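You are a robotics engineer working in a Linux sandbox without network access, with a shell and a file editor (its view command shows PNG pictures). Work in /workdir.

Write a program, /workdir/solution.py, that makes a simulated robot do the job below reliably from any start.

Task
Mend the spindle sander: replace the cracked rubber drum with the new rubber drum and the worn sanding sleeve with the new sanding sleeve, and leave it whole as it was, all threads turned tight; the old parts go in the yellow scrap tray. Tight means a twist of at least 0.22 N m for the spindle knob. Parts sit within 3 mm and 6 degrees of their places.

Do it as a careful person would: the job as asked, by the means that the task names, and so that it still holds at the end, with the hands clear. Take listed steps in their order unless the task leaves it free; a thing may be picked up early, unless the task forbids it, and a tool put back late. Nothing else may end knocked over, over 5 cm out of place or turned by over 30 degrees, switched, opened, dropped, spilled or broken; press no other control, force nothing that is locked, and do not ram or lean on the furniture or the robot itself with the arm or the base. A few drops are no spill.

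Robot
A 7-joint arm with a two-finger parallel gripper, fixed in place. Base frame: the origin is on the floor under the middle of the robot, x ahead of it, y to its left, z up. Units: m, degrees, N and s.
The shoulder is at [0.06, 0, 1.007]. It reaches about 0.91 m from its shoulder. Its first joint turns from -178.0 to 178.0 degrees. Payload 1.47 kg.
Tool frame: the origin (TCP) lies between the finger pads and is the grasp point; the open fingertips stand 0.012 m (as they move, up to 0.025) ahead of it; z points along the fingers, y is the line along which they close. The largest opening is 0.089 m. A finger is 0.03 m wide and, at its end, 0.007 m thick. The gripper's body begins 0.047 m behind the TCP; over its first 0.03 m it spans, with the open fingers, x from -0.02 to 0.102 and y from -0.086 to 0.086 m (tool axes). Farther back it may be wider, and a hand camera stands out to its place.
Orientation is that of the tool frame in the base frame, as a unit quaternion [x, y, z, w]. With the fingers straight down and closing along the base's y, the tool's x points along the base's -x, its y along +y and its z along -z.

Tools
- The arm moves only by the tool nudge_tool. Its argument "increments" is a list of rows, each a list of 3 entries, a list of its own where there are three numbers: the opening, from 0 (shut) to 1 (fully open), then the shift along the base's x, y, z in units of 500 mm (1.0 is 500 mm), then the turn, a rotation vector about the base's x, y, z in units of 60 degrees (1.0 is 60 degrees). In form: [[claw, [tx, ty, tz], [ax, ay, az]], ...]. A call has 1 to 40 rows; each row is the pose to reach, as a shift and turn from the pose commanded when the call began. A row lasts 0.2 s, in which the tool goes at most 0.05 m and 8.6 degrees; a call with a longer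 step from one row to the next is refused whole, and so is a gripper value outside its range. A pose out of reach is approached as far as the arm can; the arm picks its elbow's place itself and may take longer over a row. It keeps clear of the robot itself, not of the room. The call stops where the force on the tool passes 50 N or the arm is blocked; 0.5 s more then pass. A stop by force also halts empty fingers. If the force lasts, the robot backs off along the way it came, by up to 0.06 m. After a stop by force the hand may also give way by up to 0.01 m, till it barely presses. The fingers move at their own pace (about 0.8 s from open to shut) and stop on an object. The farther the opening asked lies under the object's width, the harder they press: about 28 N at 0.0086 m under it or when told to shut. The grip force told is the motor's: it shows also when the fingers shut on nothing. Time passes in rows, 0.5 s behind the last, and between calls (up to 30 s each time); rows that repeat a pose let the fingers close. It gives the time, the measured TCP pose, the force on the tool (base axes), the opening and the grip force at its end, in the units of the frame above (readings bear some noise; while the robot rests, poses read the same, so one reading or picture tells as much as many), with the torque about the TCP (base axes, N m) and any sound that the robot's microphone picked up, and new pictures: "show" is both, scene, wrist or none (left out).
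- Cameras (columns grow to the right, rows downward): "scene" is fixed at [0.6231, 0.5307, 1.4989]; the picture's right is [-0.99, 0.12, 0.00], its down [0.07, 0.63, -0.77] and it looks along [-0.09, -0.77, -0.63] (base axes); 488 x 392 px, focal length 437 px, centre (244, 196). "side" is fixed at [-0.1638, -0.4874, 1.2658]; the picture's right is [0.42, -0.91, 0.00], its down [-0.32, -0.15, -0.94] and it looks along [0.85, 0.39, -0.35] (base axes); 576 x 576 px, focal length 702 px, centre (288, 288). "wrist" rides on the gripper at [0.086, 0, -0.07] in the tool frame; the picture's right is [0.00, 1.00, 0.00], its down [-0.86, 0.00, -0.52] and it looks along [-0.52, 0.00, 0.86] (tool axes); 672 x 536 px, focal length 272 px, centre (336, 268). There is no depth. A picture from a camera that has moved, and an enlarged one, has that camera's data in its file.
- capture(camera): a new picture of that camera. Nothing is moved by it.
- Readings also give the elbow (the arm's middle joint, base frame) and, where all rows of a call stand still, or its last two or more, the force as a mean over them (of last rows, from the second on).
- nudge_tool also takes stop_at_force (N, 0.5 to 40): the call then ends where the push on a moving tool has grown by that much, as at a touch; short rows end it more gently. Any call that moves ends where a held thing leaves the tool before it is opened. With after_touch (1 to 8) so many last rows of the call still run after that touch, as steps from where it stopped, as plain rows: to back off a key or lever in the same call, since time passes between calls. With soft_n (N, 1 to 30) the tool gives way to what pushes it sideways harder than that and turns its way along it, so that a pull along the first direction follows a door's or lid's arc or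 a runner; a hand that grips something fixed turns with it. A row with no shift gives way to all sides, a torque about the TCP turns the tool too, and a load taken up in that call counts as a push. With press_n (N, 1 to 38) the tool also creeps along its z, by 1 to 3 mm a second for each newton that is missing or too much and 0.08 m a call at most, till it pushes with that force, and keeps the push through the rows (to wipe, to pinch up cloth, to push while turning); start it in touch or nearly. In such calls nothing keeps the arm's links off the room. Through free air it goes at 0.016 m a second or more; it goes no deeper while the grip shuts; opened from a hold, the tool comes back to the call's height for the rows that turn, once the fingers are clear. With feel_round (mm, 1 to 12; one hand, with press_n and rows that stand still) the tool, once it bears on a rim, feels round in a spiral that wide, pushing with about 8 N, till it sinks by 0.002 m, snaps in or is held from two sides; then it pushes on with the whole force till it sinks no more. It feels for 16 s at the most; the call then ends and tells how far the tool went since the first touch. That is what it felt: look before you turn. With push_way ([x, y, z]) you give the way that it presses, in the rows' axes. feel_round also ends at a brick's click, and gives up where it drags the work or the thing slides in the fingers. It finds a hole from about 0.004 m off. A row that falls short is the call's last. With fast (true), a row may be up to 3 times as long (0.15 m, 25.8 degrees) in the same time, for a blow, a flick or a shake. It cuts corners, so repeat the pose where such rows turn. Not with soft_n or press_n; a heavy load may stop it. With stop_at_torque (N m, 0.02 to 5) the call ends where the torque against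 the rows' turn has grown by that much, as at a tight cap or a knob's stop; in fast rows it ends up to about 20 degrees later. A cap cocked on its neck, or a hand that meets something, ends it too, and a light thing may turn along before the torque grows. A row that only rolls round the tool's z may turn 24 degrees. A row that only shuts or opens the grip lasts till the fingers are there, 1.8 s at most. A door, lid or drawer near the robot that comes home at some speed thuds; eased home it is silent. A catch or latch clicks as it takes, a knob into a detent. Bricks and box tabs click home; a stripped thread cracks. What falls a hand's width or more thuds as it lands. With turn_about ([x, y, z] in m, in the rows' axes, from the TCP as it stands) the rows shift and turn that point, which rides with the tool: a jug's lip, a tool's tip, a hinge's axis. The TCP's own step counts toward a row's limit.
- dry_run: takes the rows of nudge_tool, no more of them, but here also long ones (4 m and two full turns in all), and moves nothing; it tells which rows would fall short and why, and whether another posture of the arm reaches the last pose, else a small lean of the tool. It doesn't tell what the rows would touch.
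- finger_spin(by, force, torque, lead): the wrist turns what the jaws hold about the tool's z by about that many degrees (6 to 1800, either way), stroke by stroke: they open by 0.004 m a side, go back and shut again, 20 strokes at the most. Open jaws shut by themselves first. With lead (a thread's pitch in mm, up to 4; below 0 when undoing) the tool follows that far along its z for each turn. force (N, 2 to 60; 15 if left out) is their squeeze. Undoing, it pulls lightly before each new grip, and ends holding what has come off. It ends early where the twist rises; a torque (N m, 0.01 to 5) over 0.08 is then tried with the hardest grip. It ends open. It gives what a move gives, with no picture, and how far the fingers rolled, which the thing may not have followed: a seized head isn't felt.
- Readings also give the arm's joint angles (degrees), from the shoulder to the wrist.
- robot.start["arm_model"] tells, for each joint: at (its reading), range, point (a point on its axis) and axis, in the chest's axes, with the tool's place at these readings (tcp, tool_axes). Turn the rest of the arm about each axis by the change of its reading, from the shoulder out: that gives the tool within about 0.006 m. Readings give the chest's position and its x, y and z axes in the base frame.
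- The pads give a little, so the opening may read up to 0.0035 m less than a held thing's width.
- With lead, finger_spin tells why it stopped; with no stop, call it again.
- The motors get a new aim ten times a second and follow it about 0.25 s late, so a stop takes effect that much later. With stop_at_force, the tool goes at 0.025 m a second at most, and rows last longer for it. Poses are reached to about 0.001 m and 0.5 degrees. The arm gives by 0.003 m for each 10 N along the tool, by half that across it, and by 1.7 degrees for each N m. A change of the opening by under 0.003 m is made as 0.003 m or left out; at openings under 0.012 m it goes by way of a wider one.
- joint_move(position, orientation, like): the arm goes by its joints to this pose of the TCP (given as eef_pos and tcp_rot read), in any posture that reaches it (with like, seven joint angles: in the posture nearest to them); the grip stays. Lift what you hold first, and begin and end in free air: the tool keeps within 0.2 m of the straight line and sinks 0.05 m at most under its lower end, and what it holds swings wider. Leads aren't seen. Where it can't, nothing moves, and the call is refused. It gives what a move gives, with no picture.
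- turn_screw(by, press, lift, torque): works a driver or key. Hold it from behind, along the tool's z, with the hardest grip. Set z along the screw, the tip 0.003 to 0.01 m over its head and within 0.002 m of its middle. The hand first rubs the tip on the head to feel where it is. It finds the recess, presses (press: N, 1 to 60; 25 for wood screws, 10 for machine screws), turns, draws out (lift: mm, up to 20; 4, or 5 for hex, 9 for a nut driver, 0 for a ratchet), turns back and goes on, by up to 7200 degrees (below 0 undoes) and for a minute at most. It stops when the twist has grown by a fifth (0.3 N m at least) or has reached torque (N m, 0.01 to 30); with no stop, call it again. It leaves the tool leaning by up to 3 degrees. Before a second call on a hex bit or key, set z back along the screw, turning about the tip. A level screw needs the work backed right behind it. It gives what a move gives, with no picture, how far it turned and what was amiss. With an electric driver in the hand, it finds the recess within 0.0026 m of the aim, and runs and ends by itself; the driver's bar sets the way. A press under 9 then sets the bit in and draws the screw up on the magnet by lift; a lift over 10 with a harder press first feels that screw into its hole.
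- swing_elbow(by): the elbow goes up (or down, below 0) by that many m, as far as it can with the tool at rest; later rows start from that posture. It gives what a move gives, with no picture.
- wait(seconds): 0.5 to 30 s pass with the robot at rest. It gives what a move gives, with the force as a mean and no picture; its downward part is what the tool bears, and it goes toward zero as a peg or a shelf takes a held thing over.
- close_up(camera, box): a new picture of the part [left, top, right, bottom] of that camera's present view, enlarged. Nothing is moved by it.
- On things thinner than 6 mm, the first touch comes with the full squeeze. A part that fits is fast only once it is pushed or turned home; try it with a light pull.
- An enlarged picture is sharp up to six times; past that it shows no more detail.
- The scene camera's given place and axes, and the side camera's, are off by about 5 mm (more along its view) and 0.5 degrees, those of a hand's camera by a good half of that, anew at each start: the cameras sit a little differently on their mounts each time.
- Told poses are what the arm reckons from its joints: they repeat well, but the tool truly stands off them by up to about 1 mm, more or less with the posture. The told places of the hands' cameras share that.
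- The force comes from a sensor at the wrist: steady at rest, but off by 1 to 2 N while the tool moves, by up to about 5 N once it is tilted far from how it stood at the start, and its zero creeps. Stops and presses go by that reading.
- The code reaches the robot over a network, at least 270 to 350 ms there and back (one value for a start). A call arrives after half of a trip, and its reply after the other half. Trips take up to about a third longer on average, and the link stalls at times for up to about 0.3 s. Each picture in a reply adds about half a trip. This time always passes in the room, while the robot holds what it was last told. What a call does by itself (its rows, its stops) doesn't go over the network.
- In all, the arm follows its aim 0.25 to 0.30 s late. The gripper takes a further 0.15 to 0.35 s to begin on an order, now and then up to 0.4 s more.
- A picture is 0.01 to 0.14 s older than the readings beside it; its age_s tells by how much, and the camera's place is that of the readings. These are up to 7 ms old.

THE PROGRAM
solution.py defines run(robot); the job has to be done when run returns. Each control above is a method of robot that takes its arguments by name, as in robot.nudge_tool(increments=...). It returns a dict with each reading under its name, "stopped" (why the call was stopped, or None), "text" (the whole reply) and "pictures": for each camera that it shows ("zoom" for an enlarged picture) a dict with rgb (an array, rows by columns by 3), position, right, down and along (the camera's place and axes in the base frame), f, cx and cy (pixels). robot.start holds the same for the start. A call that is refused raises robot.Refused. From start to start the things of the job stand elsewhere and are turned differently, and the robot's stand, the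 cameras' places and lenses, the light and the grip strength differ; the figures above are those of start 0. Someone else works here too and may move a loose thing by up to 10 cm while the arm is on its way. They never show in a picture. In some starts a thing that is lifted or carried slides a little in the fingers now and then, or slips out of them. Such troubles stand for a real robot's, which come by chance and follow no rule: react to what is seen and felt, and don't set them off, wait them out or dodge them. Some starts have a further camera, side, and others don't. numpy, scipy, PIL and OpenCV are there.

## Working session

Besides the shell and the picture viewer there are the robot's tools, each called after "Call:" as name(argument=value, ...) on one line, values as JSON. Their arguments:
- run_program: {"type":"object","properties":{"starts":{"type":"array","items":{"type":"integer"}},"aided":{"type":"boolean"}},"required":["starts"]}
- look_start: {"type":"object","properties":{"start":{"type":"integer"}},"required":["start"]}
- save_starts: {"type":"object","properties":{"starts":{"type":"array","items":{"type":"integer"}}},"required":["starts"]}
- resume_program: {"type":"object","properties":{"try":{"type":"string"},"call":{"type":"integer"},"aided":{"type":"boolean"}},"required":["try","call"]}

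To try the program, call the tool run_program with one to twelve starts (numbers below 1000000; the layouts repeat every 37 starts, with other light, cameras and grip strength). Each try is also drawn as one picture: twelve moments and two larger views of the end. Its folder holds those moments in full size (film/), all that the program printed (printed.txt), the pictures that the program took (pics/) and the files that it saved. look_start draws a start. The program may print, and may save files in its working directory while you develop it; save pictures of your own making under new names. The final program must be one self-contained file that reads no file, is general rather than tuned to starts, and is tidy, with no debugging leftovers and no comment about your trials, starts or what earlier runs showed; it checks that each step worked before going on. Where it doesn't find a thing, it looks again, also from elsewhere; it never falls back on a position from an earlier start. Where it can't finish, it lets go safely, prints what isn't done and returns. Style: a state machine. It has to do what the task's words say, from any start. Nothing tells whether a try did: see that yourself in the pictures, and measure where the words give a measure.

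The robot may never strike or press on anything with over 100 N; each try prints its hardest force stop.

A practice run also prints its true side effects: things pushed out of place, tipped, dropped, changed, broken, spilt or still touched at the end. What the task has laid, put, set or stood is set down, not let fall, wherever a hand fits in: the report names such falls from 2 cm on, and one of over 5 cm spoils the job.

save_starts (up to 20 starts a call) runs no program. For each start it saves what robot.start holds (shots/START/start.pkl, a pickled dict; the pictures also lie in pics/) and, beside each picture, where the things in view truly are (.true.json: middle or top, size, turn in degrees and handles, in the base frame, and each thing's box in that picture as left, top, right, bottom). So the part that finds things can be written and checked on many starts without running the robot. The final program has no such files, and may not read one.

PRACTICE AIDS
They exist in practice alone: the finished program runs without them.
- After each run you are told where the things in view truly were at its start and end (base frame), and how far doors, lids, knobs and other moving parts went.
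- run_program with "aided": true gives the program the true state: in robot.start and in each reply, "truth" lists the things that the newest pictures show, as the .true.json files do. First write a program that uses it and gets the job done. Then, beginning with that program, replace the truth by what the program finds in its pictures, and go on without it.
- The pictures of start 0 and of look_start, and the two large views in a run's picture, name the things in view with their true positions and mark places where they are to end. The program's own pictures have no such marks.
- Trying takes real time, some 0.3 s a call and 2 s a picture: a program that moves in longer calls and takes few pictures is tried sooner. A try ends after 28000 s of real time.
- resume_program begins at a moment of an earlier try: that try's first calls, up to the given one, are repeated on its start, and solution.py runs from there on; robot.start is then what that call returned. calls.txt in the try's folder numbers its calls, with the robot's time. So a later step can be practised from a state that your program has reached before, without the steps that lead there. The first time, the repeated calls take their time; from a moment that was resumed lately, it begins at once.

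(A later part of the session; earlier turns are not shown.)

```bash
cd /workdir && cat src/30_arm.py src/40_bench.py
```

```text
# ---------------------------------------------------------------------------
# The hand and the arm
# ---------------------------------------------------------------------------

FULL_OPENING = 0.089
SPARE_OPENING = 0.018   # the fingers open this much wider than a part
PAD = 0.012             # the middle of the pads, ahead of the TCP
FINGERTIP = 0.0245      # ahead of the TCP, with a part in the grip
FINGER_WIDTH = 0.030
CAMERA = np.array([0.086, 0.0, -0.07])  # in the tool frame
WRIST_BACK, WRIST_ASIDE = 0.247, 0.076  # from the TCP to the arm's wrist
WRIST_REACH = 0.637     # from the shoulder
WRIST_RADIUS = 0.075
MOST_ROLL = 140.0       # of the hand, from facing straight away from the robot


def finger_boxes(opening):
    """The fingers and their links in the tool frame, each as its x, y and z range."""
    gap = opening / 2
    return [box for s in (-1, 1) for box in (
        ((-0.015, 0.015), (s * gap, s * (gap + 0.008)), (FINGERTIP - 0.030, FINGERTIP)),
        ((-0.016, 0.016), (s * gap, s * (gap + 0.026)), (FINGERTIP - 0.062, FINGERTIP - 0.032)),
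        ((-0.018, 0.018), (s * gap, s * (gap + 0.042)), (-0.090, FINGERTIP - 0.056)))]


PALM_BOX = ((-0.024, 0.024), (-0.055, 0.055), (-0.075, -0.047))
BODY_BOXES = [((-0.038, 0.038), (-0.055, 0.055), (-0.150, -0.080)),
              ((-0.060, 0.070), (-0.018, 0.018), (-0.125, -0.088)),
              ((0.066, 0.106), (-0.018, 0.018), (-0.102, -0.060)),
              ((-0.045, 0.045), (-0.045, 0.045), (-0.290, -0.160))]


@lru_cache
def hand_points(opening):
    """Points spread over the hand in the tool frame, closest together near the fingers."""
    spaced = [(box, 0.014) for box in finger_boxes(opening) + [PALM_BOX]] + [(box, 0.035) for box in BODY_BOXES]
    return np.vstack([grid(*[np.linspace(a, b, 2 + int(abs(b - a) / step)) for a, b in box])
                      for box, step in spaced])


@dataclass
class Tool:
    """A pose of the tool frame."""
    position: np.ndarray
    turn: Rot

    @classmethod
    def facing(cls, position, heading, lean=0.0):
        """Fingers down with the camera's side towards the heading; a lean points the fingers that way too."""
        x = level(heading)
        upright = Rot.from_matrix(np.column_stack([x, np.cross(x, UP), -UP]))
        return cls(position, upright * Rot.from_euler("y", lean, degrees=True))

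    @property
    def axes(self):
        return self.turn.as_matrix().T

    @property
    def swing(self):
        return turn_between(-UP, self.axes[2])

    @property
    def heading(self):
        return float(heading_of(self.swing.inv().apply(self.axes[0])))

    @property
    def lowest(self):
        """The height of the fingertips' lowest corner."""
        return self.position[2] + FINGERTIP * self.axes[2][2] - FINGER_WIDTH / 2 * abs(self.axes[0][2])

    def is_near(self, other, distance, degrees):
        return (np.linalg.norm(self.position - other.position) < distance
                and np.degrees((self.turn * other.turn.inv()).magnitude()) < degrees)

    def moved(self, shift):
        return Tool(self.position + shift, self.turn)

    def kept_over(self, z):
        """The pose, raised if need be so that the fingertips stay over this height."""
        return self.moved(max(z - self.lowest, 0.0) * UP)

    def raised_to(self, z):
        return Tool(at_height(self.position, z), self.turn)

    def to_base(self, points):
        return self.position + points @ self.axes

    def carry(self, held):
        """The pose of a thing that has the pose `held` in the tool frame."""
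        return Pose(self.to_base(held.centre), held.axis @ self.axes, held.spin + self.heading)

    def relate(self, pose):
        """The pose of a thing in the tool frame."""
        return Pose(self.axes @ (pose.centre - self.position), self.axes @ pose.axis, pose.spin - self.heading)


class Arm:
    """The robot's controls in absolute poses, and its wrist camera."""

    def __init__(self, robot):
        self.robot = robot
        self.shoulder = np.add(robot.start["chest position"], robot.start["arm_model"]["point"][0])
        self.opening = FULL_OPENING     # as asked
        self.holding = False
        self.mount = np.zeros(6)
        self._note(robot.start)
        self.start_view = View(robot.start["pictures"]["wrist"])
        self.start_pose = self.pose

    def _note(self, reply, aim=None):
        """Keeps the readings. Rows count from the commanded pose, which is reckoned as `aim`."""
        self.reply = reply
        self.pose = Tool(np.array(reply["eef_pos"], float), Rot.from_quat(reply["tcp_rot"]))
        self.aim = self.pose
        if aim and not reply["stopped"] and self.pose.is_near(aim, 0.004, 2.0):
            slack = (self.pose.turn * aim.turn.inv()).as_rotvec()
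            self.aim = Tool(0.7 * aim.position + 0.3 * self.pose.position, Rot.from_rotvec(0.3 * slack) * aim.turn)
        if self.holding and not self.grips():
            self.holding = False
            raise Setback("it slipped out of the fingers")

    # -- reach --

    def azimuth(self, point):
        return float(heading_of(point - self.shoulder))

    def roll(self, tool):
        """About the angle of the last joint in this pose; the hand can't turn through 180 degrees of it."""
        roll, joint = wrap(self.azimuth(tool.position) - tool.heading), self.reply["joint angles"][6]
        return roll if abs(roll) < MOST_ROLL + 10.0 else joint + wrap(roll - joint)

    def wrist(self, tool):
        along = tool.axes[2]
        hand = tool.position - WRIST_BACK * along
        return hand + WRIST_ASIDE * unit(np.cross(along, np.cross(self.shoulder - hand, along)))

    def overreach(self, tool):
        return np.linalg.norm(self.wrist(tool) - self.shoulder) - WRIST_REACH

    def reaches(self, tool):
        return self.overreach(tool) <= 0.0 and abs(wrap(self.azimuth(tool.position) - tool.heading)) <= MOST_ROLL

    def confirms(self, above, tool):
        """Whether the robot's own reckoning has the joints follow, to the first pose and on to the second."""
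        rows = [self._row(each) for each in self.between(self.aim, above, 0.05)[2::3] + [above, tool]]
        return "fall short" not in self.robot.dry_run(increments=rows)["text"]

    def within_reach(self, tool):
        """The pose, drawn towards the robot as far as need be."""
        inward = -0.004 * level(self.azimuth(tool.position))
        while self.overreach(tool) > 0.0 and level_gap(tool.position, self.shoulder) > 0.2:
            tool = tool.moved(inward)
        return tool

    # -- moves --

    def between(self, start, goal, step):
        """Poses along the straight way, turning in the sense that the wrist allows."""
        turn = wrap(self.azimuth(goal.position) - self.azimuth(start.position)) - self.roll(goal) + self.roll(start)
        swings = start.swing.as_rotvec(degrees=True), goal.swing.as_rotvec(degrees=True)
        shift, swing, heading = goal.position - start.position, swings[1] - swings[0], start.heading
        count = int(np.ceil(max(np.linalg.norm(shift) / step, (abs(turn) + np.linalg.norm(swing)) / 7.5, 1.0)))
        return [Tool(start.position + share * shift, Rot.from_rotvec(swings[0] + share * swing, degrees=True)
                     * Tool.facing(None, heading + share * turn).turn) for share in np.arange(1, count + 1) / count]

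    def _row(self, tool):
        shift = (tool.position - self.aim.position) / 0.5
        turn = (tool.turn * self.aim.turn.inv()).as_rotvec(degrees=True) / 60.0
        return [self.opening / FULL_OPENING, shift.tolist(), turn.tolist()]

    def _follow(self, goal, step, **options):
        """Goes straight to the goal; true if the move was stopped on its way."""
        path = self.between(self.aim, goal, step)
        for first in range(0, len(path), 20):
            leg = path[first:first + 20]
            self._note(self.robot.nudge_tool(increments=[self._row(tool) for tool in leg], **options), leg[-1])
            if self.reply["stopped"]:
                return True
        return False

    def move(self, goal, step=0.035):
        if self._follow(goal, min(step, 0.02) if self.holding else step):
            raise Setback(f"the arm was stopped ({self.reply['stopped']})")
        if not self.pose.is_near(goal, 0.01, 6.0):
            raise Setback("the arm falls short")

    def settle(self, goal):
        """Goes to the goal, and corrects what the readings show to be left."""
        for _ in range(4):
            self.move(goal, 0.02)
            if self.pose.is_near(goal, 0.0005, 0.6):
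                break

    def probe(self, goal, force, step=0.003):
        """Goes slowly to the goal; true if a touch ended the move."""
        return self._follow(goal, step, stop_at_force=force)

    def feel_down(self, radius_mm):
        """Presses down, feeling round for the way in, until the held part sinks no more."""
        self._note(self.robot.nudge_tool(increments=[self._row(self.aim)] * 3, press_n=8.0,
                                         feel_round=radius_mm, push_way=[0.0, 0.0, -1.0]))

    def unfold(self, azimuth):
        """Takes a posture with the elbow up and the hand high, from which plain rows go on smoothly."""
        height = self.shoulder[2] + 0.14
        for distance, roll in grid([0.42, 0.36, 0.48], [90.0, 30.0, -90.0]):
            tool = Tool.facing(at_height(self.shoulder + distance * level(azimuth), height), azimuth - roll)
            try:
                self._note(self.robot.joint_move(
                    position=tool.position.tolist(), orientation=tool.turn.as_quat().tolist(),
                    like=[azimuth, 0.0, 0.0, 90.0, 0.0, 90.0, float(roll)]))
                return
            except self.robot.Refused:
                continue

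    # -- fingers --

    def set_opening(self, opening):
        self.holding = False
        self.opening = opening
        self._note(self.robot.nudge_tool(increments=[self._row(self.aim)]), self.aim)

    def grips(self):
        return self.reply["opening"] > self.opening + 0.0008 and self.reply["grip_force"] > 2.0

    def spin(self, degrees, force, torque):
        """Turns the knob along its thread, stroke by stroke; gives the reason if it ended early."""
        self.holding = False
        self._note(self.robot.finger_spin(by=degrees, force=force, torque=torque,
                                          lead=float(np.copysign(THREAD_PITCH_MM, degrees))))
        self.opening = self.reply["opening"]
        return self.reply["stopped"]

    # -- camera --

    def look(self):
        """The wrist camera's whole picture, with the hand itself left out."""
        view = View(self.robot.capture(camera="wrist")["pictures"]["wrist"], self.mount)
        for box in finger_boxes(self.reply["opening"]) + [PALM_BOX]:
            view.hide(self.pose.to_base(grid(*box)))
        return view

    def look_at(self, points):
        """An enlarged picture of the place that these points take up."""
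        view, size = self.start_view, np.array(self.start_view.rgb.shape[1::-1])
        pixels = view.project(self.start_pose.to_base((points - self.pose.position) @ self.pose.axes.T))
        low, high = pixels.min(axis=0), pixels.max(axis=0)
        half = size * np.clip(np.max((high - low + 30.0) / size), 0.17, 1.0) / 2
        middle = np.clip((low + high) / 2, half, size - half)
        box = np.round(np.r_[middle - half, middle + half]).astype(int).tolist()
        return View(self.robot.close_up(camera="wrist", box=box)["pictures"]["zoom"], self.mount)


# ---------------------------------------------------------------------------
# The bench: where things are, and where the hand has room
# ---------------------------------------------------------------------------

@dataclass
class Block:
    """A box, widened by `radius` round its third axis. The hand likes to keep `room` from it."""
    centre: np.ndarray
    axes: np.ndarray
    half: tuple
    radius: float = 0.0
    room: float = 0.012

    @classmethod
    def upright(cls, pose, along, across, heights, **more):
        """The box with these ranges along, across and above a pose."""
        ranges = np.array([along, across, heights])
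        axes = np.array([level(pose.spin), level(pose.spin + 90.0), UP])
        return cls(pose.offset(*ranges.mean(axis=1)), axes, np.ptp(ranges, axis=1) / 2, **more)

    @property
    def corners(self):
        return self.centre + grid(*[(-half, half) for half in self.half]) @ self.axes

    def distance(self, points):
        beyond = np.maximum(abs((points - self.centre) @ self.axes.T) - self.half, 0.0)
        return np.hypot(np.maximum(np.hypot(beyond[..., 0], beyond[..., 1]) - self.radius, 0.0), beyond[..., 2])


def clearance(blocks, points):
    return np.min([block.distance(points) for block in blocks], axis=0)


def crowding(blocks, points):
    """0 where the points have all the room they like, infinite where they touch a block."""
    shares = np.array([block.distance(points).min() / block.room for block in blocks])
    return np.inf if shares.min() < 0.1 else float(np.sum(np.maximum(1.0 - shares, 0.0) ** 2))


class Bench:
    """What is known of the things on the bench. The sander's pose is that of its plate: it runs along
    the bench, and across it leads away from the robot."""

    def __init__(self, sander):
        self.sander = sander
        self.leaflet = None
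        self.tray = None
        self.parts = {name: self.seat(name) for name in (OLD_DRUM, OLD_SLEEVE, FLANGE, SPACER, KNOB)}

    @property
    def top(self):
        return self.sander.centre[2] - SANDER_HEIGHT

    @property
    def stud_top(self):
        return self.sander.centre[2] + STUD_TOP

    def seat(self, name):
        shape = SHAPES[name]
        return Pose(self.sander.offset(0.0, 0.0, shape.seat + shape.height / 2))

    def on_spindle(self, pose):
        return level_gap(pose.centre, self.sander.centre) < 0.016 and pose.centre[2] > self.sander.centre[2]

    @staticmethod
    def over(pose, panel, points, margin=0.0):
        """Which points lie over a level panel, at least the margin inside its edge."""
        away = points - pose.centre
        return ((abs(away @ level(pose.spin)) < panel.length / 2 - margin)
                & (abs(away @ level(pose.spin + 90.0)) < panel.width / 2 - margin))

    def in_tray(self, pose):
        return bool(self.tray and self.over(self.tray, TRAY, pose.centre, 0.008))

    def floor(self, points):
        """The height of what a thing would rest on at these points."""
        plate = self.sander.centre[2]
        on_plate = self.over(self.sander, PLATE, points, -0.005) & (points[..., 2] > plate - 0.005)
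        on_tray = self.over(self.tray, TRAY, points) if self.tray else False
        return np.where(on_plate, plate, self.top + TRAY_FLOOR * on_tray)

    def resting(self, name, point, axis=UP):
        return Pose(at_height(point, self.floor(point) + SHAPES[name].underside(axis)), axis)

    def crest(self, pose):
        """The height up to which loose things may stand round this place."""
        if self.on_spindle(pose):
            return self.stud_top
        return self.sander.centre[2] + 0.024 if self.floor(pose.centre) > self.top + 0.01 else self.top + 0.064

    @property
    def body(self):
        """The sander under its plate."""
        return Block.upright(self.sander, (-0.09, 0.09), (-0.08, 0.08), (-SANDER_HEIGHT, 0.0), room=0.002)

    def fixtures(self):
        sander, down = self.sander, -SANDER_HEIGHT
        blocks = [Block.upright(sander, (-2.0, 2.0), (-2.0, 2.0), (-1.0, down), room=0.002),
                  self.body,
                  Block.upright(sander, (-0.102, 0.112), (-0.086, 0.082), (down, -0.014)),
                  Block.upright(sander, (-2.0, 2.0), (0.32, 1.0), (down, 1.0), room=0.02)]
        leaflet, half = self.leaflet, LEAFLET.length / 2
        if not leaflet:
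            leaflet, half = Pose(sander.offset(0.0, 0.15, down + 0.132), spin=sander.spin), 1.0
        along = level(leaflet.spin)
        rising = Rot.from_rotvec(LEAFLET.slope * along, degrees=True).apply(level(leaflet.spin + 90.0))
        face = np.cross(along, rising)
        return blocks + [Block(leaflet.centre - 0.1 * face, np.array([along, rising, face]),
                               (half, LEAFLET.width / 2, 0.1), room=0.025)]

    def blocks(self, without=()):
        """Everything that the hand must keep clear of."""
        blocks = self.fixtures()
        blocks.append(Block.upright(self.sander, (0.0, 0.0), (0.0, 0.0), (0.0, STUD_TOP),
                                    radius=SHAFT_RADIUS, room=0.005))
        if self.tray:
            x, y, down = TRAY.length / 2, TRAY.width / 2, (-TRAY_RIM, 0.0)
            for s in (-1, 1):
                blocks.append(Block.upright(self.tray, (s * x, s * x), (-y, y), down, radius=0.002, room=0.006))
                blocks.append(Block.upright(self.tray, (-x, x), (s * y, s * y), down, radius=0.002, room=0.006))
        for name, pose in self.parts.items():
            if name not in without:
                shape, axes = SHAPES[name], turn_between(UP, pose.axis).as_matrix().T
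                blocks.append(Block(pose.centre, axes, (0.0, 0.0, shape.height / 2), shape.radius + shape.lobe,
                                    room=0.002 if self.on_spindle(pose) else 0.012))
        return blocks

    def in_sight(self, eye, points, blocks=None):
        """Which points the blocks, or else the sander and the leaflet, leave free for this eye."""
        rays = points[:, None] + np.linspace(0.0, 1.0, 30)[:, None] * (eye - points)[:, None]
        return clearance(blocks or self.fixtures(), rays).min(axis=1) > 0.0

    def hidden_share(self, eye, name, pose, blocks=None):
        """How much of a loose part the other things hide from this eye."""
        points = pose.centre + 0.8 * (SHAPES[name].surface(pose)[::4] - pose.centre)
        return 1.0 - np.mean(self.in_sight(eye, points, blocks or self.blocks(without=[name])))

    def spare_places(self, name):
        """Points on the plate and beside the sander where a part can wait, well away from the others."""
        corners = grid([-0.064, 0.064], [-0.052, 0.052])
        beside = grid([-0.18, 0.18], [-0.13, -0.065, 0.0, 0.065])
        points = [self.sander.offset(*point) for point in np.vstack([corners, beside, [0.0, -0.15]])]
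        others = [pose.centre for other, pose in self.parts.items() if other != name and not self.on_spindle(pose)]
        return [at_height(point, self.floor(point)) for point in points
                if all(level_gap(point, other) >= 0.08 for other in others)
                and not (self.tray and self.floor(point) < self.top + 0.01 and self.over(self.tray, TRAY, point, -0.04))]

    def tray_places(self):
        return [self.tray.offset(*point, TRAY_FLOOR - TRAY_RIM)
                for point in grid([0.0, -0.02, 0.02], [-0.034, 0.0, 0.034])]


class Goal(Enum):
    ASIDE = "set aside"
    TRAY = "put in the scrap tray"
    SPINDLE = "fitted on the spindle"


@dataclass
class Choice:
    """A pose of the tool at a part that rests, and how unwelcome it is. It is false if it is impossible."""
    cost: float = np.inf
    pose: Pose = None
    tool: Tool = None

    def __lt__(self, other):
        return self.cost < other.cost

    def __bool__(self):
        return bool(self.cost < np.inf)


class Planner:
    """Chooses grips, set-downs and ways that the arm reaches and that keep clear of the bench's things.

    A part that lies is gripped with the hand leaning one way and stood up with it leaning the other."""

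    HEADINGS = np.arange(-135.0, 136.0, 15.0)   # from straight away from the robot
    LEANS = (0.0, 12.0, 20.0, 28.0, 36.0, 44.0, 55.0, 62.0, -12.0, -24.0, -35.0)
    TRAVEL_ROOM = 0.012
    DETOUR_COST, FAILURE_COST, LYING_COST, UPSIDE_DOWN_COST = 2.0, 2.5, 4.0, 8.0

    def __init__(self, arm, bench):
        self.arm, self.bench = arm, bench
        self.failed = []    # poses of the tool that have not worked

    @staticmethod
    def grip_on(name, pose, heading, lean):
        """The tool's pose with its pads on a part, at the end that faces the hand."""
        shape, tool = SHAPES[name], Tool.facing(pose.centre, heading, lean)
        near_end = -np.sign(np.round(pose.axis @ tool.axes[2], 1)) * pose.axis
        tool = tool.moved((shape.grip_height + FINGERTIP - PAD - shape.height / 2) * near_end - PAD * tool.axes[2])
        return tool.kept_over(pose.centre[2] - shape.underside(pose.axis) + 0.003)

    @staticmethod
    def holding(name, choice):
        """The part's pose in the tool frame once the fingers have centred it. A tube's axis points back."""
        held, flat = choice.tool.relate(choice.pose), np.array([1.0, 0.0, 1.0])
        axis = NORTH if by_ends(held) else unit(held.axis * flat)
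        return Pose(held.centre * flat, axis if SHAPES[name].lobe or axis[2] <= 0.0 else -axis, held.spin)

    def hover(self, name, choice, held=None):
        """The pose straight above, with the fingertips clear of the part, or the held part clear of all."""
        shape, crest = SHAPES[name], self.bench.crest(choice.pose)
        if held:
            carried = choice.tool.carry(held)
            crest += max(choice.tool.lowest - carried.centre[2] + shape.underside(carried.axis), 0.0)
        else:
            crest = max(crest, choice.pose.centre[2] + shape.underside(-choice.pose.axis))
        return choice.tool.kept_over(crest + 0.013)

    def _cost(self, name, choice, held, blocks):
        """How unwelcome it is to come down from above as chosen, with the part held or with the hand empty."""
        arm, shape, pose, tool = self.arm, SHAPES[name], choice.pose, choice.tool
        above = self.hover(name, choice, held)
        if not (arm.reaches(tool) and arm.reaches(above)) or clearance(blocks, arm.wrist(tool)) < WRIST_RADIUS:
            return np.inf
        hand = tool.to_base(hand_points(shape.span(tool.relate(pose)) + SPARE_OPENING))
        points = [hand + share * (above.position - tool.position) for share in (0.0, 0.5, 1.0)]
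        if held and not self.bench.on_spindle(pose):
            points.append(shape.surface(pose) + 0.003 * UP)
        cost = crowding(blocks, np.vstack(points))
        if cost < np.inf and not self.bench.on_spindle(pose):
            cost += 0.3 * self.bench.hidden_share(above.to_base(CAMERA), name, pose, blocks)
        return (cost + 0.0004 * abs(arm.roll(tool) - arm.roll(arm.pose))
                + self.FAILURE_COST * sum(tool.is_near(failed, 0.015, 10.0) for failed in self.failed))

    def _best(self, name, options, held=None, onward=lambda choice: 0.0):
        """The cheapest of the options, counting in the room that they have and what has to follow them."""
        blocks, best = self.bench.blocks(without=[name]), Choice()
        for option in sorted(options):
            if not option < best:
                break
            cost = option.cost + self._cost(name, option, held, blocks)
            if cost < best.cost:
                cost += onward(option)
            if cost < best.cost and (angle_between(option.tool.axes[2], -UP) < 30.0
                                     or self.arm.confirms(self.hover(name, option, held), option.tool)):
                best = replace(option, cost=cost)
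        return best

    def _headings(self, name, pose, lean):
        """Lying tubes are taken by their sides or their ends, and the knob across two of its flats."""
        shape, azimuth = SHAPES[name], self.arm.azimuth(pose.centre)
        if self.bench.on_spindle(pose):
            return azimuth + (self.HEADINGS if lean else np.array([-90.0, 90.0]))
        if not pose.stands:
            ends_too = shape.height > shape.width and abs(pose.tilt - 90.0) < 15.0 and abs(lean) < 30.0
            return heading_of(pose.axis) + np.arange(0.0, 360.0, 90.0 if ends_too else 180.0)
        return pose.spin + np.arange(0.0, 360.0, 60.0) if shape.lobe else azimuth + self.HEADINGS

    def _grips(self, name, pose, leans):
        return [Choice(0.3 * bool(lean) + 0.005 * abs(lean), pose, self.grip_on(name, pose, heading, lean))
                for lean in leans for heading in self._headings(name, pose, lean)]

    def grip(self, name, pose, goal):
        """The grip on a part that brings it best towards its goal."""
        known = {}

        def onward(choice):
            held = self.holding(name, choice)
            key = tuple(np.round(np.r_[held.axis, 50.0 * held.centre], 1))
            if key not in known:
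                known[key] = self.set_down(name, held, goal).cost
            return known[key]

        return self._best(name, self._grips(name, pose, self.LEANS), onward=onward)

    def _set_downs(self, name, held, point, cost, lying_cost):
        """The ways to set the held part down on a point: upright, or at more cost lying or upside down."""
        angle = 90.0 if by_ends(held) else np.degrees(np.arctan2(held.axis[0], -held.axis[2]))
        stances = {0.0: 0.0, 90.0: lying_cost, -90.0: lying_cost, 180.0: self.UPSIDE_DOWN_COST}
        for tilt in [90.0] if by_ends(held) else stances:
            lean = np.clip(wrap(angle - tilt), min(self.LEANS), max(self.LEANS))
            if abs(wrap(angle - tilt) - lean) > 8.0:
                continue
            centre = point + SHAPES[name].underside(tilted(tilt)) * UP
            square = self.bench.on_spindle(Pose(centre))
            for heading in self.arm.azimuth(point) + (np.array([-90.0, 90.0]) if square else self.HEADINGS):
                tool = Tool.facing(centre, heading, lean)
                axis = tool.axes[1] if by_ends(held) else tilted(tilt, heading)
                yield Choice(cost + stances[tilt], Pose(centre, axis, held.spin + heading),
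                             tool.moved(-held.centre @ tool.axes).kept_over(point[2] + 0.002))

    def set_down(self, name, held, goal):
        """The best way on for a held part: to its goal, or to a spare place where it can be gripped anew."""
        bench, options = self.bench, []
        if goal is Goal.SPINDLE and angle_between(held.axis, -UP) < 8.0:
            options += self._set_downs(name, held, bench.sander.offset(0.0, 0.0, SHAPES[name].seat), 0.0, np.inf)
        if goal is Goal.TRAY:
            for point in bench.tray_places():
                options += self._set_downs(name, held, point, 4.0 * abs(level_gap(point, bench.tray.centre) - 0.034), 0.3)
        points = bench.spare_places(name)
        far = [3.0 * level_gap(point, self.arm.pose.position) + level_gap(point, self.arm.shoulder) for point in points]
        for point, distance in zip(points, far):
            may_roll_off = point[2] > bench.top + 0.01
            options += self._set_downs(name, held, point, distance - min(far) + self.DETOUR_COST * (goal is not Goal.ASIDE),
                                       self.LYING_COST + may_roll_off)

        def onward(choice):
            pose = choice.pose
            if bench.on_spindle(pose) or bench.in_tray(pose):
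                return 0.0
            return 0.5 * self._best(name, self._grips(name, pose, [0.0] if pose.tilt < 10.0 else [55.0, -35.0])).cost

        return self._best(name, options, held, onward)

    def viewpoint(self, name, pose, tool):
        """The tool's pose if it has a loose part in sight, or else the nearest over it that has."""
        arm, blocks = self.arm, self.bench.blocks()
        others = [arm.within_reach(Tool.facing(tool.position + rise * UP, tool.heading + turn))
                  for rise, turn in grid([0.02, 0.06, 0.1], [0.0, 30.0, -30.0, 60.0, -60.0, 90.0, -90.0, 180.0])]
        options = [tool] + [each for each in others if arm.reaches(each) and clearance(
            blocks, each.to_base(hand_points(FULL_OPENING))).min() > self.TRAVEL_ROOM]
        return min(options, key=lambda each: max(self.bench.hidden_share(each.to_base(CAMERA), name, pose), 0.2))

    def way(self, goal, load=None):
        """The corners of the lowest way to the goal (up, across, down) that keeps clear of everything."""
        arm, blocks = self.arm, self.bench.blocks()
        points = hand_points(arm.opening) if load is None else np.vstack([hand_points(arm.opening), load])

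        def room(tools):
            return clearance(blocks, np.vstack([tool.to_base(points) for tool in tools])).min()

        start = arm.aim
        needed = max(min(self.TRAVEL_ROOM, room([start]), room([goal])) - 0.002, 0.001)
        lowest = max(start.position[2], goal.position[2])
        for height in lowest + np.r_[np.arange(0.0, 0.1, 0.015), np.arange(0.1, 0.3, 0.03)]:
            corners = [arm.within_reach(tool.raised_to(height)) for tool in (start, goal)] + [goal]
            path = [tool for a, b in zip([start] + corners, corners) for tool in arm.between(a, b, 0.01)]
            if room(path) >= needed and max(map(arm.overreach, path)) < 0.006:
                return [b for a, b in zip([start] + corners, corners)
                        if np.linalg.norm(b.position - a.position) > 0.002 or b is corners[1]]
        raise Setback("there is no clear way for the hand")
```

```bash
cd /workdir && cat src/45_find.py
```

```text
# ---------------------------------------------------------------------------
# Finding things
# ---------------------------------------------------------------------------

# The score that a match needs:
CERTAIN = 0.48  # to end a search at once
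SURE = 0.40     # to be believed where the thing is not expected
LIKELY = 0.25   # to be believed where it is
FAINT = 0.15    # to be worth a closer look
SLANT_TOLL = 0.03   # odd poses have more freedom, and have to fit that much better


def lobes(shape):
    return spinning(24.0, 12.0) if shape.lobe else []


def find_insert(view, near, reach):
    return match([view], INSERT, Pose(near), sliding(reach, 0.005))


def find_sander(views, centre, azimuth):
    """The plate's pose round the insert, turned so that across it leads away from the robot."""
    found = match(views, PLATE, Pose(centre, spin=azimuth - 90.0), sliding(0.0, 0.001) + spinning(88.0, 2.0))
    if found.score < LIKELY:
        raise Setback("the sander's plate is not seen clearly")
    return Pose(centre, spin=found.pose.spin)


def find_leaflet(views, bench):
    sander = bench.sander
    guess = Pose(sander.offset(0.0, 0.18, 0.132 - SANDER_HEIGHT), spin=sander.spin)
    found = match(views, LEAFLET, guess, [Freedom(0.3, 0.008, shift=level(sander.spin)), Freedom(
        0.08, 0.008, shift=level(sander.spin + 90.0))] + spinning(14.0, 2.0), keep=6)
    return found.pose if found.score > LIKELY else None


def find_tray(view, bench, near, reach):
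    return match([view], TRAY, Pose(at_height(near, bench.top + TRAY_RIM)), sliding(reach, 0.006) + spinning(87.0, 6.0))


def slants(tilt):
    """Whether a part with this tilt neither stands nor lies flat."""
    return 0.5 < tilt % 90.0 < 89.5


def turning(shape, pose, step):
    """The freedoms of a resting part to turn: its lobes if it stands, its axis if it lies or leans."""
    if pose.stands:
        return lobes(shape)
    return [Freedom(90.0 if not (slants(pose.tilt) or shape.lobe) else 180.0, step, veer=1.0)]


def sightings(view, bench, name, near, reach, tilts):
    """The places on the bench and the plate where a wide view may show a part, the likeliest first."""
    shape, found = SHAPES[name], []
    others = [pose.centre for other, pose in bench.parts.items() if other != name]
    for floor, middle, extent in ((bench.top, near, reach), (bench.sander.centre[2], bench.sander.centre, 0.12)):
        def allowed(poses):
            places = poses.centre
            return np.all([abs(bench.floor(places) - floor) < 0.01, bench.in_sight(view.eye, places),
                           level_gap(places, near) < 1.2 * reach,
                           *[level_gap(places, other) > 0.02 for other in others]], axis=0)

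        for tilt in tilts:
            guess = Pose(at_height(middle, floor + shape.underside(tilted(tilt))), tilted(tilt))
            freedoms = sliding(extent, 0.25 * shape.radius) + turning(shape, guess, 15.0)
            found += matches([view], shape, guess, freedoms, allowed, keep=5)
    found.sort(reverse=True)
    return [each for i, each in enumerate(found) if each.score > FAINT
            and all(np.linalg.norm(each.pose.centre - better.pose.centre) > 0.012 for better in found[:i])]


def measure_resting(view, name, guess):
    """A close measure of a part that rests near the guess, and about as steeply."""
    shape = SHAPES[name]
    freedoms = sliding(0.012, 0.0012) + turning(shape, guess, 8.0)
    if slants(guess.tilt):
        freedoms += lobes(shape) or [Freedom(0.0, 5.0, tilt=unit(np.cross(UP, guess.axis))),
                                     Freedom(0.0, 0.005, shift=UP, toll=0.01)]
    return match([view], shape, guess, freedoms)


def measure_fallen(view, bench, name, point):
    """A close measure of a part that rests in any way on the line of sight to this point."""
    best = Match()
    for floor, tilt in grid([bench.top, bench.sander.centre[2]], SHAPES[name].tilts):
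        place = view.on_plane(view.project(point[None]), floor + SHAPES[name].underside(tilted(tilt)))[0]
        if abs(bench.floor(place) - floor) < 0.01 and bench.in_sight(view.eye, place[None])[0]:
            found = measure_resting(view, name, bench.resting(name, place, tilted(tilt)))
            best = max(best, replace(found, score=found.score - SLANT_TOLL * slants(tilt)))
    return best


def measure_on_spindle(view, name, seat):
    """A close measure of how high a part sits on the spindle."""
    shape = SHAPES[name]
    play = sliding(0.0005, 0.0005, 0.01)
    return match([view], shape, replace(seat, centre=seat.centre + 0.006 * UP),
                 [Freedom(0.012, 0.001, shift=UP)] + play + lobes(shape))


def measure_caught(view, bench, name):
    """A close measure of a part that hangs loosely anywhere on the spindle."""
    shape, seat = SHAPES[name], bench.seat(name)
    half = (STUD_TOP - shape.seat) / 2
    tipping = [Freedom(0.0, 6.0, tilt=way, toll=0.01) for way in (EAST, NORTH)]
    found = match([view], shape, replace(seat, centre=seat.centre + half * UP), [Freedom(half, 0.002, shift=UP)]
                  + sliding(max(shape.bore - 0.004, 0.0), 0.002, 0.005) + tipping + lobes(shape))
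    return Match(found.pose and replace(found.pose, axis=UP), found.score - SLANT_TOLL)


def measure_held(view, shape, guess, tool, share=1.0):
    """A close measure of a part in the fingers, where it can slide and tip between the pads."""
    across, closing, along = tool.axes
    return match([view], shape, guess,
                 [Freedom(0.012 * share, 0.0012, shift=along, toll=0.002),
                  Freedom(0.006 * share, 0.0012, shift=across, toll=0.004),
                  Freedom(0.0, 0.0008, shift=closing, toll=0.004),
                  Freedom(14.0 * share, 2.0, tilt=closing, toll=0.004)] + lobes(shape))


def unchanged_score(view, shape, pose):
    """How well the picture shows the part within a hair of this pose."""
    return match([view], shape, pose, [Freedom(0.0, 0.0002, shift=way, toll=0.01) for way in np.eye(3)], keep=1).score
```

```bash
cd /workdir && cat src/50_repair.py
```

```text
# ---------------------------------------------------------------------------
# The job, as a state machine
# ---------------------------------------------------------------------------

class State(Enum):
    LOCATE = auto()     # find the sander
    SURVEY = auto()     # measure it, the camera and the things round it
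    SEARCH = auto()     # look for the step's part
    PICK = auto()
    UNSCREW = auto()    # turn the knob off its thread
    LIFT = auto()
    PLACE = auto()
    TIGHTEN = auto()
    VERIFY = auto()     # see where the part has come to rest
    INSPECT = auto()    # see that the old parts are still in the tray
    RECOVER = auto()    # get the hand free after a setback
    GIVE_UP = auto()
    LET_GO = auto()
    RETREAT = auto()
    END = auto()


STEPS = [(KNOB, Goal.ASIDE), (SPACER, Goal.ASIDE), (FLANGE, Goal.ASIDE),
         (OLD_SLEEVE, Goal.TRAY), (OLD_DRUM, Goal.TRAY),
         (NEW_DRUM, Goal.SPINDLE), (NEW_SLEEVE, Goal.SPINDLE),
         (FLANGE, Goal.SPINDLE), (SPACER, Goal.SPINDLE), (KNOB, Goal.SPINDLE)]

WINDING_UP = {State.GIVE_UP: State.LET_GO, State.LET_GO: State.RETREAT, State.RETREAT: State.END}

# Views of the insert: the hand's heading from straight away from the robot, its lean and its distance.
SURVEY_POSES = [(-90.0, 0.0, 0.29), (-90.0, 0.0, 0.165), (-90.0, -20.0, 0.2), (0.0, 20.0, 0.19),
                (90.0, 22.0, 0.19), (90.0, -20.0, 0.2), (90.0, 0.0, 0.165), (90.0, 0.0, 0.29)]

MOST_SETBACKS = 12      # in one step
TIGHT_TORQUE = 0.5      # N m at the wrist; the thread keeps well over the 0.22 that is asked
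SEATED = 0.0025         # how far from its seat a fitted part may be found


class Repair:
    def __init__(self, robot):
        self.robot, self.arm = robot, Arm(robot)
        self.insert = self.bench = self.planner = None
        self.steps = list(STEPS)
        self.choice = None          # the grip or set-down that the hand is on its way to
        self.held = Pose(np.zeros(3), -UP)  # the pose, in the tool frame, of the part in the fingers
        self.seen = None            # and how the camera last made it out there
        self.last_seen = None       # where the step's part was last known to be
        self.false_leads = []       # and where it only seemed to be
        self.setbacks = 0
        self.inspected = False

    def run(self, state=State.LOCATE):
        while state is not State.END:
            try:
                state = getattr(self, state.name.lower())()
            except (Setback, self.robot.Refused) as setback:
                print(f"{state.name}, {self.name}: {setback}")
                state = self.after_setback(state)

    def after_setback(self, state):
        self.setbacks += 1
        if state in WINDING_UP:
            return WINDING_UP[state]
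        if self.setbacks > MOST_SETBACKS:
            return State.GIVE_UP
        return State.LOCATE if state in (State.LOCATE, State.SURVEY) else State.RECOVER

    def next_step(self):
        print(f"The {self.name} is {self.goal.value}.")
        self.steps.pop(0)
        self.setbacks, self.last_seen, self.false_leads = 0, None, []
        return State.PICK if self.steps else State.INSPECT

    @property
    def name(self):
        return self.steps[0][0] if self.steps else KNOB

    @property
    def goal(self):
        return self.steps[0][1] if self.steps else Goal.SPINDLE

    @property
    def shape(self):
        return SHAPES[self.name]

    @property
    def carried(self):
        return self.arm.pose.carry(self.held)

    # -- getting about and looking --

    def travel(self, goal):
        if not self.arm.pose.is_near(goal, 0.004, 2.0):
            load = self.shape.surface(self.held) if self.arm.holding else None
            for corner in self.planner.way(goal, load):
                self.arm.move(corner)

    def look(self):
        view = self.arm.look()
        if self.arm.holding:
            view.hide(self.shape.surface(self.carried))
        return view

    def look_at(self, name, pose, margin=0.012):
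        """An enlarged picture of a part, without what the sander hides of it."""
        bench, points = self.bench, SHAPES[name].surface(pose)
        view = self.arm.look_at(np.vstack([points + margin * way for way in np.vstack([np.eye(3), -np.eye(3)])]))
        if pose.centre[2] < bench.sander.centre[2] and not bench.in_sight(view.eye, points + 0.002 * UP).all():
            view.hide(bench.body.corners)
        return view

    def look_down_on(self, point, side, ahead=-0.04):
        """A wide view from above a point, with the camera to one side of the hand."""
        heading = self.arm.azimuth(point) + side
        above = at_height(point, self.bench.sander.centre[2] + 0.2) + ahead * level(heading)
        self.travel(self.arm.within_reach(Tool.facing(above, heading)))
        return self.look()

    @property
    def near_side(self):
        """The side of the hand to which the camera has the shorter way."""
        return np.copysign(90.0, -self.arm.roll(self.arm.pose))

    def viewpoints(self, first):
        """Where to look from, and with the camera on which side, beginning over the given point."""
        others = [self.bench.sander.offset(*point) for point in grid([-0.22, 0.0, 0.2], [-0.12, 0.08])]
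        points = [first] + sorted(others, key=lambda point: level_gap(point, first))
        return [(point, side) for point in points for side in (self.near_side, -self.near_side)]

    def spot(self, view, name, near, reach):
        """The best that enlarged pictures make of the places where a wide view may show a part."""
        best, tilts = Match(), [0.0] if SHAPES[name].lobe else [0.0, 90.0]
        places = [each.pose for each in sightings(view, self.bench, name, near, reach, tilts)
                  if all(level_gap(each.pose.centre, lead) > 0.015 for lead in self.false_leads)]
        for pose in places[:4]:
            best = max(best, measure_fallen(self.look_at(name, pose, 0.018), self.bench, name, pose.centre))
            if best.score > CERTAIN:
                break
        return best

    def note_tray(self, view):
        """Notes where the tray now is; true if the view shows it."""
        bench = self.bench
        if not bench.tray or level_gap(bench.tray.centre, self.arm.pose.position) > 0.25:
            return False
        found = find_tray(view, bench, bench.tray.centre, 0.12)
        if found.score > SURE:
            bench.tray = found.pose
        return found.score > SURE

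    def note_parts(self, view):
        """Looks for those other loose parts near the hand that the view misses at their places."""
        bench, hand = self.bench, self.arm.pose.position
        for name, shape in SHAPES.items():
            pose = bench.parts.get(name)
            missed = not pose or (level_gap(pose.centre, hand) < 0.25 and not bench.on_spindle(pose)
                                  and view.misses(shape, pose) and bench.hidden_share(view.eye, name, pose) < 0.1)
            if missed and name != self.name:
                found = self.spot(view, name, pose.centre if pose else hand, 0.14)
                if found.score > SURE:
                    bench.parts[name] = found.pose

    def look_round(self, view=None):
        """Notes what has been moved; true if the tray is seen."""
        view = view or self.look()
        tray_seen = self.note_tray(view)
        self.note_parts(view)
        return tray_seen

    def measure(self, viewpoint):
        """Sees exactly where the step's part rests, and whether things round it have been moved."""
        pose = self.bench.parts[self.name]
        self.travel(viewpoint)
        self.look_round()
        found = measure_resting(self.look_at(self.name, pose), self.name, pose)
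        if found.score < LIKELY:
            raise Setback("it is not where it was thought to be")
        self.bench.parts[self.name] = found.pose

    def seek_tray(self):
        bench = self.bench
        for point, side in self.viewpoints(bench.tray.centre if bench.tray else bench.sander.offset(-0.2, -0.05)):
            view = self.look_down_on(point, side)
            found = find_tray(view, bench, point, 0.2)
            if found.score > SURE:
                bench.tray = found.pose
                return self.note_parts(view)
        raise Setback("the scrap tray is not to be seen")

    # -- gripping --

    def choose(self, choice, purpose):
        if not choice:
            raise Setback(f"there is no room to {purpose}")
        self.choice = choice
        return choice

    def open_fingers(self):
        self.arm.set_opening(self.shape.span(self.held) + SPARE_OPENING)

    def shape_in_grip(self):
        share = 1.0 - self.arm.reply["opening"] / self.shape.span(self.held)
        return Squeezed(self.shape, self.arm.pose.axes[1], share) if self.shape.soft else self.shape

    def close_fingers(self):
        """Grips the part, and sees how it sits between the pads."""
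        arm, width = self.arm, self.shape.span(self.held)
        arm.set_opening(width - self.shape.squeeze)
        if not arm.grips() or abs(arm.reply["opening"] - width) > 0.005:
            self.false_leads += [self.choice.pose.centre] * (arm.reply["opening"] < 0.5 * width)
            raise Setback("it is not between the fingers")
        rested = self.bench.parts.pop(self.name)
        arm.holding, self.seen, self.choice = True, self.held, None
        self.planner.failed.clear()
        found = measure_held(self.look_at(self.name, self.carried), self.shape_in_grip(), self.carried, arm.pose,
                             share=0.4 if rested.stands else 1.0)
        if found.score > LIKELY:
            self.seen = arm.pose.relate(found.pose)
            self.held = replace(self.held, centre=self.held.centre + self.seen.centre * NORTH) if rested.stands else self.seen

    def check_grip(self):
        """Sees whether the part has slid in the fingers since the last look, and by how much."""
        tool, shape = self.arm.pose, self.shape_in_grip()
        before = tool.carry(self.seen)
        view = self.look_at(self.name, before)
        found = measure_held(view, shape, before, tool)
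        if found.score < max(LIKELY, 1.4 * unchanged_score(view, shape, before)):
            return
        seen = tool.relate(found.pose)
        if np.linalg.norm(seen.centre - self.seen.centre) > 0.0015 or angle_between(seen.axis, self.seen.axis) > 3.0:
            print(f"The {self.name} has slid in the fingers.")
            self.held = Pose(self.held.centre + seen.centre - self.seen.centre,
                             turn_between(self.seen.axis, seen.axis).apply(self.held.axis), seen.spin)
            self.seen = seen

    def set_on(self, choice):
        """Lowers the part till it, or a fingertip beside it, touches down."""
        arm = self.arm
        touched = arm.probe(choice.tool.moved(-0.01 * UP), force=3.0, step=0.002)
        if not touched or arm.pose.position[2] - choice.tool.position[2] > 0.012:
            raise Setback("it does not come to rest where it should")

    def slide_on(self, choice):
        """Lowers the part over the spindle, and feels for the way in where it catches."""
        arm = self.arm
        bottom = choice.tool.position[2] + (THREAD_RUN if self.name == KNOB else 0.0)
        for radius_mm in (0, 3, 3, 5, 0):
            arm.probe(arm.aim.raised_to(min(bottom, arm.pose.position[2]) - 0.006), force=4.0)
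            if arm.pose.position[2] - bottom < SEATED:
                return
            if radius_mm:
                arm.feel_down(radius_mm)
        if arm.pose.position[2] - bottom > 0.007:
            raise Setback("it does not go down on the spindle")

    def rise(self, pose):
        """Takes the open hand up from a part."""
        self.arm.move(self.arm.within_reach(self.planner.hover(self.name, Choice(0.0, pose, self.arm.aim))), step=0.015)

    # -- states --

    def locate(self):
        arm = self.arm
        everywhere = at_height(arm.shoulder, USUAL_PLATE_HEIGHT)
        pictures = self.robot.start["pictures"]
        if self.setbacks:
            pictures = {name: self.robot.capture(camera=name)["pictures"][name] for name in pictures}
        found = max(find_insert(View(picture), everywhere, 0.85) for picture in pictures.values())
        for turn in (0.0, 50.0, -50.0, 100.0, -100.0):
            if found.score > SURE:
                break
            arm.unfold(turn)
            found = find_insert(arm.look(), everywhere, 0.85)
        if found.score <= SURE:
            raise Setback("the sander is not to be seen")
        self.insert = found.pose.centre
        return State.SURVEY

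    def survey(self):
        arm, azimuth = self.arm, self.arm.azimuth(self.insert)
        arm.unfold(azimuth)
        views = [arm.look()]
        found = find_insert(views[0], self.insert, 0.08)
        if found.score < LIKELY:
            raise Setback("the sander is not where it seemed to be")
        centre = found.pose.centre
        self.bench = bench = Bench(find_sander(views, centre, azimuth))
        self.planner = Planner(arm, bench)
        surroundings = centre + 0.044 * INSERT.CIRCLE
        close_views = [arm.look_at(surroundings)]
        for side, lean, distance in SURVEY_POSES:
            tool = Tool.facing(centre, azimuth + side, lean)
            self.travel(arm.within_reach(tool.moved(-distance * tool.axes[2])))
            close_views.append(arm.look_at(surroundings))
            if distance > 0.25:
                views.append(arm.look())
        arm.mount, centre = calibrate(close_views, centre)
        for view in views:
            view.remount(arm.mount)

        self.bench = bench = Bench(find_sander(views, centre, azimuth))
        self.planner = Planner(arm, bench)
        bench.leaflet = find_leaflet(views, bench)
        found = max(find_tray(view, bench, centre, 0.4) for view in views)
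        bench.tray = found.pose if found.score > SURE else None
        for name in (NEW_DRUM, NEW_SLEEVE):
            found = max([each for view in views for each in sightings(view, bench, name, centre, 0.35, [0.0])],
                        default=Match())
            if found.score > LIKELY:
                bench.parts[name] = found.pose
        self.setbacks = 0
        return State.PICK

    def search(self):
        """Looks from place to place, and the longer it has looked the less clear a sighting it takes."""
        bench, name, best = self.bench, self.name, Match()
        bench.parts.pop(name, None)
        first = bench.sander.offset(0.18, 0.0) if self.last_seen is None else self.last_seen
        if level_gap(first, bench.sander.centre) < 0.06:
            self.look_round(self.look_down_on(bench.sander.centre, self.near_side, ahead=0.02))
            view = self.look_at(name, bench.seat(name), 0.04)
            best = max(measure_on_spindle(view, name, bench.seat(name)), measure_caught(view, bench, name))
        viewpoints = self.viewpoints(first)
        for needed in np.maximum(CERTAIN - 0.025 * np.arange(len(viewpoints) + 1), 0.3):
            if best.score > needed:
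                bench.parts[name] = best.pose
                settled = self.goal is Goal.TRAY and bench.in_tray(best.pose) and self.setbacks > 3
                return self.next_step() if settled else State.PICK
            if viewpoints:
                point, side = viewpoints.pop(0)
                view = self.look_down_on(point, side)
                self.look_round(view)
                best = max(best, self.spot(view, name, point, 0.2))
        raise Setback("it is not to be seen")

    def pick(self):
        arm, bench, name = self.arm, self.bench, self.name
        if self.goal is Goal.TRAY and not bench.tray:
            self.seek_tray()
        if name not in bench.parts:
            return State.SEARCH
        for looks in range(6):
            pose = bench.parts[name]
            self.last_seen = pose.centre
            choice = self.choose(self.planner.grip(name, pose, self.goal), "grip it")
            above, self.held = self.planner.hover(name, choice), self.planner.holding(name, choice)
            if bench.on_spindle(pose):
                break
            viewpoint = self.planner.viewpoint(name, pose, above)
            if looks and arm.pose.is_near(viewpoint, 0.004, 8.0):
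                break
            self.measure(viewpoint)
        self.travel(above)
        self.open_fingers()
        arm.settle(above)
        if arm.probe(choice.tool, force=6.0, step=0.005):
            raise Setback("the fingers met something")
        arm.settle(choice.tool)
        if name == KNOB and bench.on_spindle(pose):
            return State.UNSCREW
        self.close_fingers()
        return State.LIFT

    def unscrew(self):
        arm = self.arm
        for _ in range(6):
            arm.spin(-1080.0, force=30.0, torque=1.0)
            if arm.reply["grip_force"] > 2.0 and abs(arm.reply["opening"] - self.shape.width) < 0.005:
                self.close_fingers()
                return State.LIFT
        raise Setback("the knob does not come off")

    def lift(self):
        arm = self.arm
        above = self.planner.hover(self.name, Choice(0.0, self.carried, arm.pose), self.held)
        if not arm.pose.is_near(above, 0.002, 1.0) and arm.probe(above, force=30.0, step=0.005):
            raise Setback("it sticks")
        self.check_grip()
        return State.PLACE

    def place(self):
        arm, bench, name = self.arm, self.bench, self.name
        for looks in range(6):
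            choice = self.choose(self.planner.set_down(name, self.held, self.goal), "set it down")
            above = self.planner.hover(name, choice, self.held)
            if looks and arm.pose.is_near(above, 0.004, 8.0):
                break
            self.travel(above)
            tray_seen = not bench.on_spindle(choice.pose) and self.look_round()
            if bench.in_tray(choice.pose) and not (tray_seen or looks):
                self.seek_tray()
            self.check_grip()
        self.travel(above)
        arm.settle(above)
        if bench.on_spindle(choice.pose):
            self.slide_on(choice)
        else:
            self.set_on(choice)
        bench.parts[name], self.last_seen, self.choice = choice.pose, choice.pose.centre, None
        self.planner.failed.clear()
        self.open_fingers()
        return State.TIGHTEN if name == KNOB and bench.on_spindle(choice.pose) else State.VERIFY

    def tighten(self):
        arm = self.arm
        started = Pose(self.bench.seat(KNOB).centre + THREAD_RUN * UP)
        arm.settle(self.planner.grip_on(KNOB, started, arm.pose.heading, 0.0))
        for _ in range(5):
            if "torque" in (arm.spin(900.0, force=20.0, torque=TIGHT_TORQUE) or ""):
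                return State.VERIFY
        raise Setback("the knob does not turn tight")

    def verify(self):
        bench, name = self.bench, self.name
        pose = bench.parts[name]
        self.rise(pose)
        if bench.on_spindle(pose):
            found = measure_on_spindle(self.look_at(name, pose), name, bench.seat(name))
            if found.score < LIKELY:
                raise Setback("it is not to be seen on the spindle")
            bench.parts[name] = found.pose
        else:
            self.measure(self.planner.viewpoint(name, pose, self.arm.aim))
        pose = bench.parts[name]
        reached = {Goal.ASIDE: pose.tilt < 10.0 and not bench.on_spindle(pose), Goal.TRAY: bench.in_tray(pose),
                   Goal.SPINDLE: np.linalg.norm(pose.centre - bench.seat(name).centre) < SEATED}
        if reached[self.goal]:
            return self.next_step()
        self.setbacks += 1
        return State.PICK if self.setbacks <= MOST_SETBACKS else State.GIVE_UP

    def inspect(self):
        if not self.inspected:
            self.inspected = True
            self.seek_tray()
            self.steps = [(name, Goal.TRAY) for name in (OLD_SLEEVE, OLD_DRUM)
                          if not self.bench.in_tray(self.bench.parts[name])]
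        return State.SEARCH if self.steps else State.RETREAT

    def recover(self):
        arm = self.arm
        if self.choice:
            self.planner.failed.append(self.choice.tool)
        self.choice = None
        if arm.holding:
            return State.LIFT
        if self.name not in self.bench.parts:
            self.last_seen = arm.pose.position
        self.open_fingers()
        arm.move(arm.within_reach(arm.pose.kept_over(self.bench.crest(Pose(arm.pose.position)) + 0.02)), step=0.015)
        return State.SEARCH if self.steps else State.RETREAT

    def give_up(self):
        for name, goal in self.steps:
            print(f"Not done: the {name} is not {goal.value}.")
        if self.arm.holding:
            self.lift()
            choice = self.choose(self.planner.set_down(self.name, self.held, Goal.ASIDE), "set it down")
            self.travel(self.planner.hover(self.name, choice, self.held))
        return State.LET_GO

    def let_go(self):
        arm = self.arm
        if arm.holding:
            arm.probe(arm.aim.raised_to(self.bench.top), force=3.0)
        if self.bench:
            self.open_fingers()
            self.rise(self.carried)
        return State.RETREAT

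    def retreat(self):
        arm = self.arm
        if self.bench:
            azimuth = arm.azimuth(self.bench.sander.centre)
            self.travel(Tool.facing(arm.shoulder + 0.4 * level(azimuth) + 0.12 * UP, azimuth + self.near_side))
        return State.END


def run(robot):
    Repair(robot).run()
```

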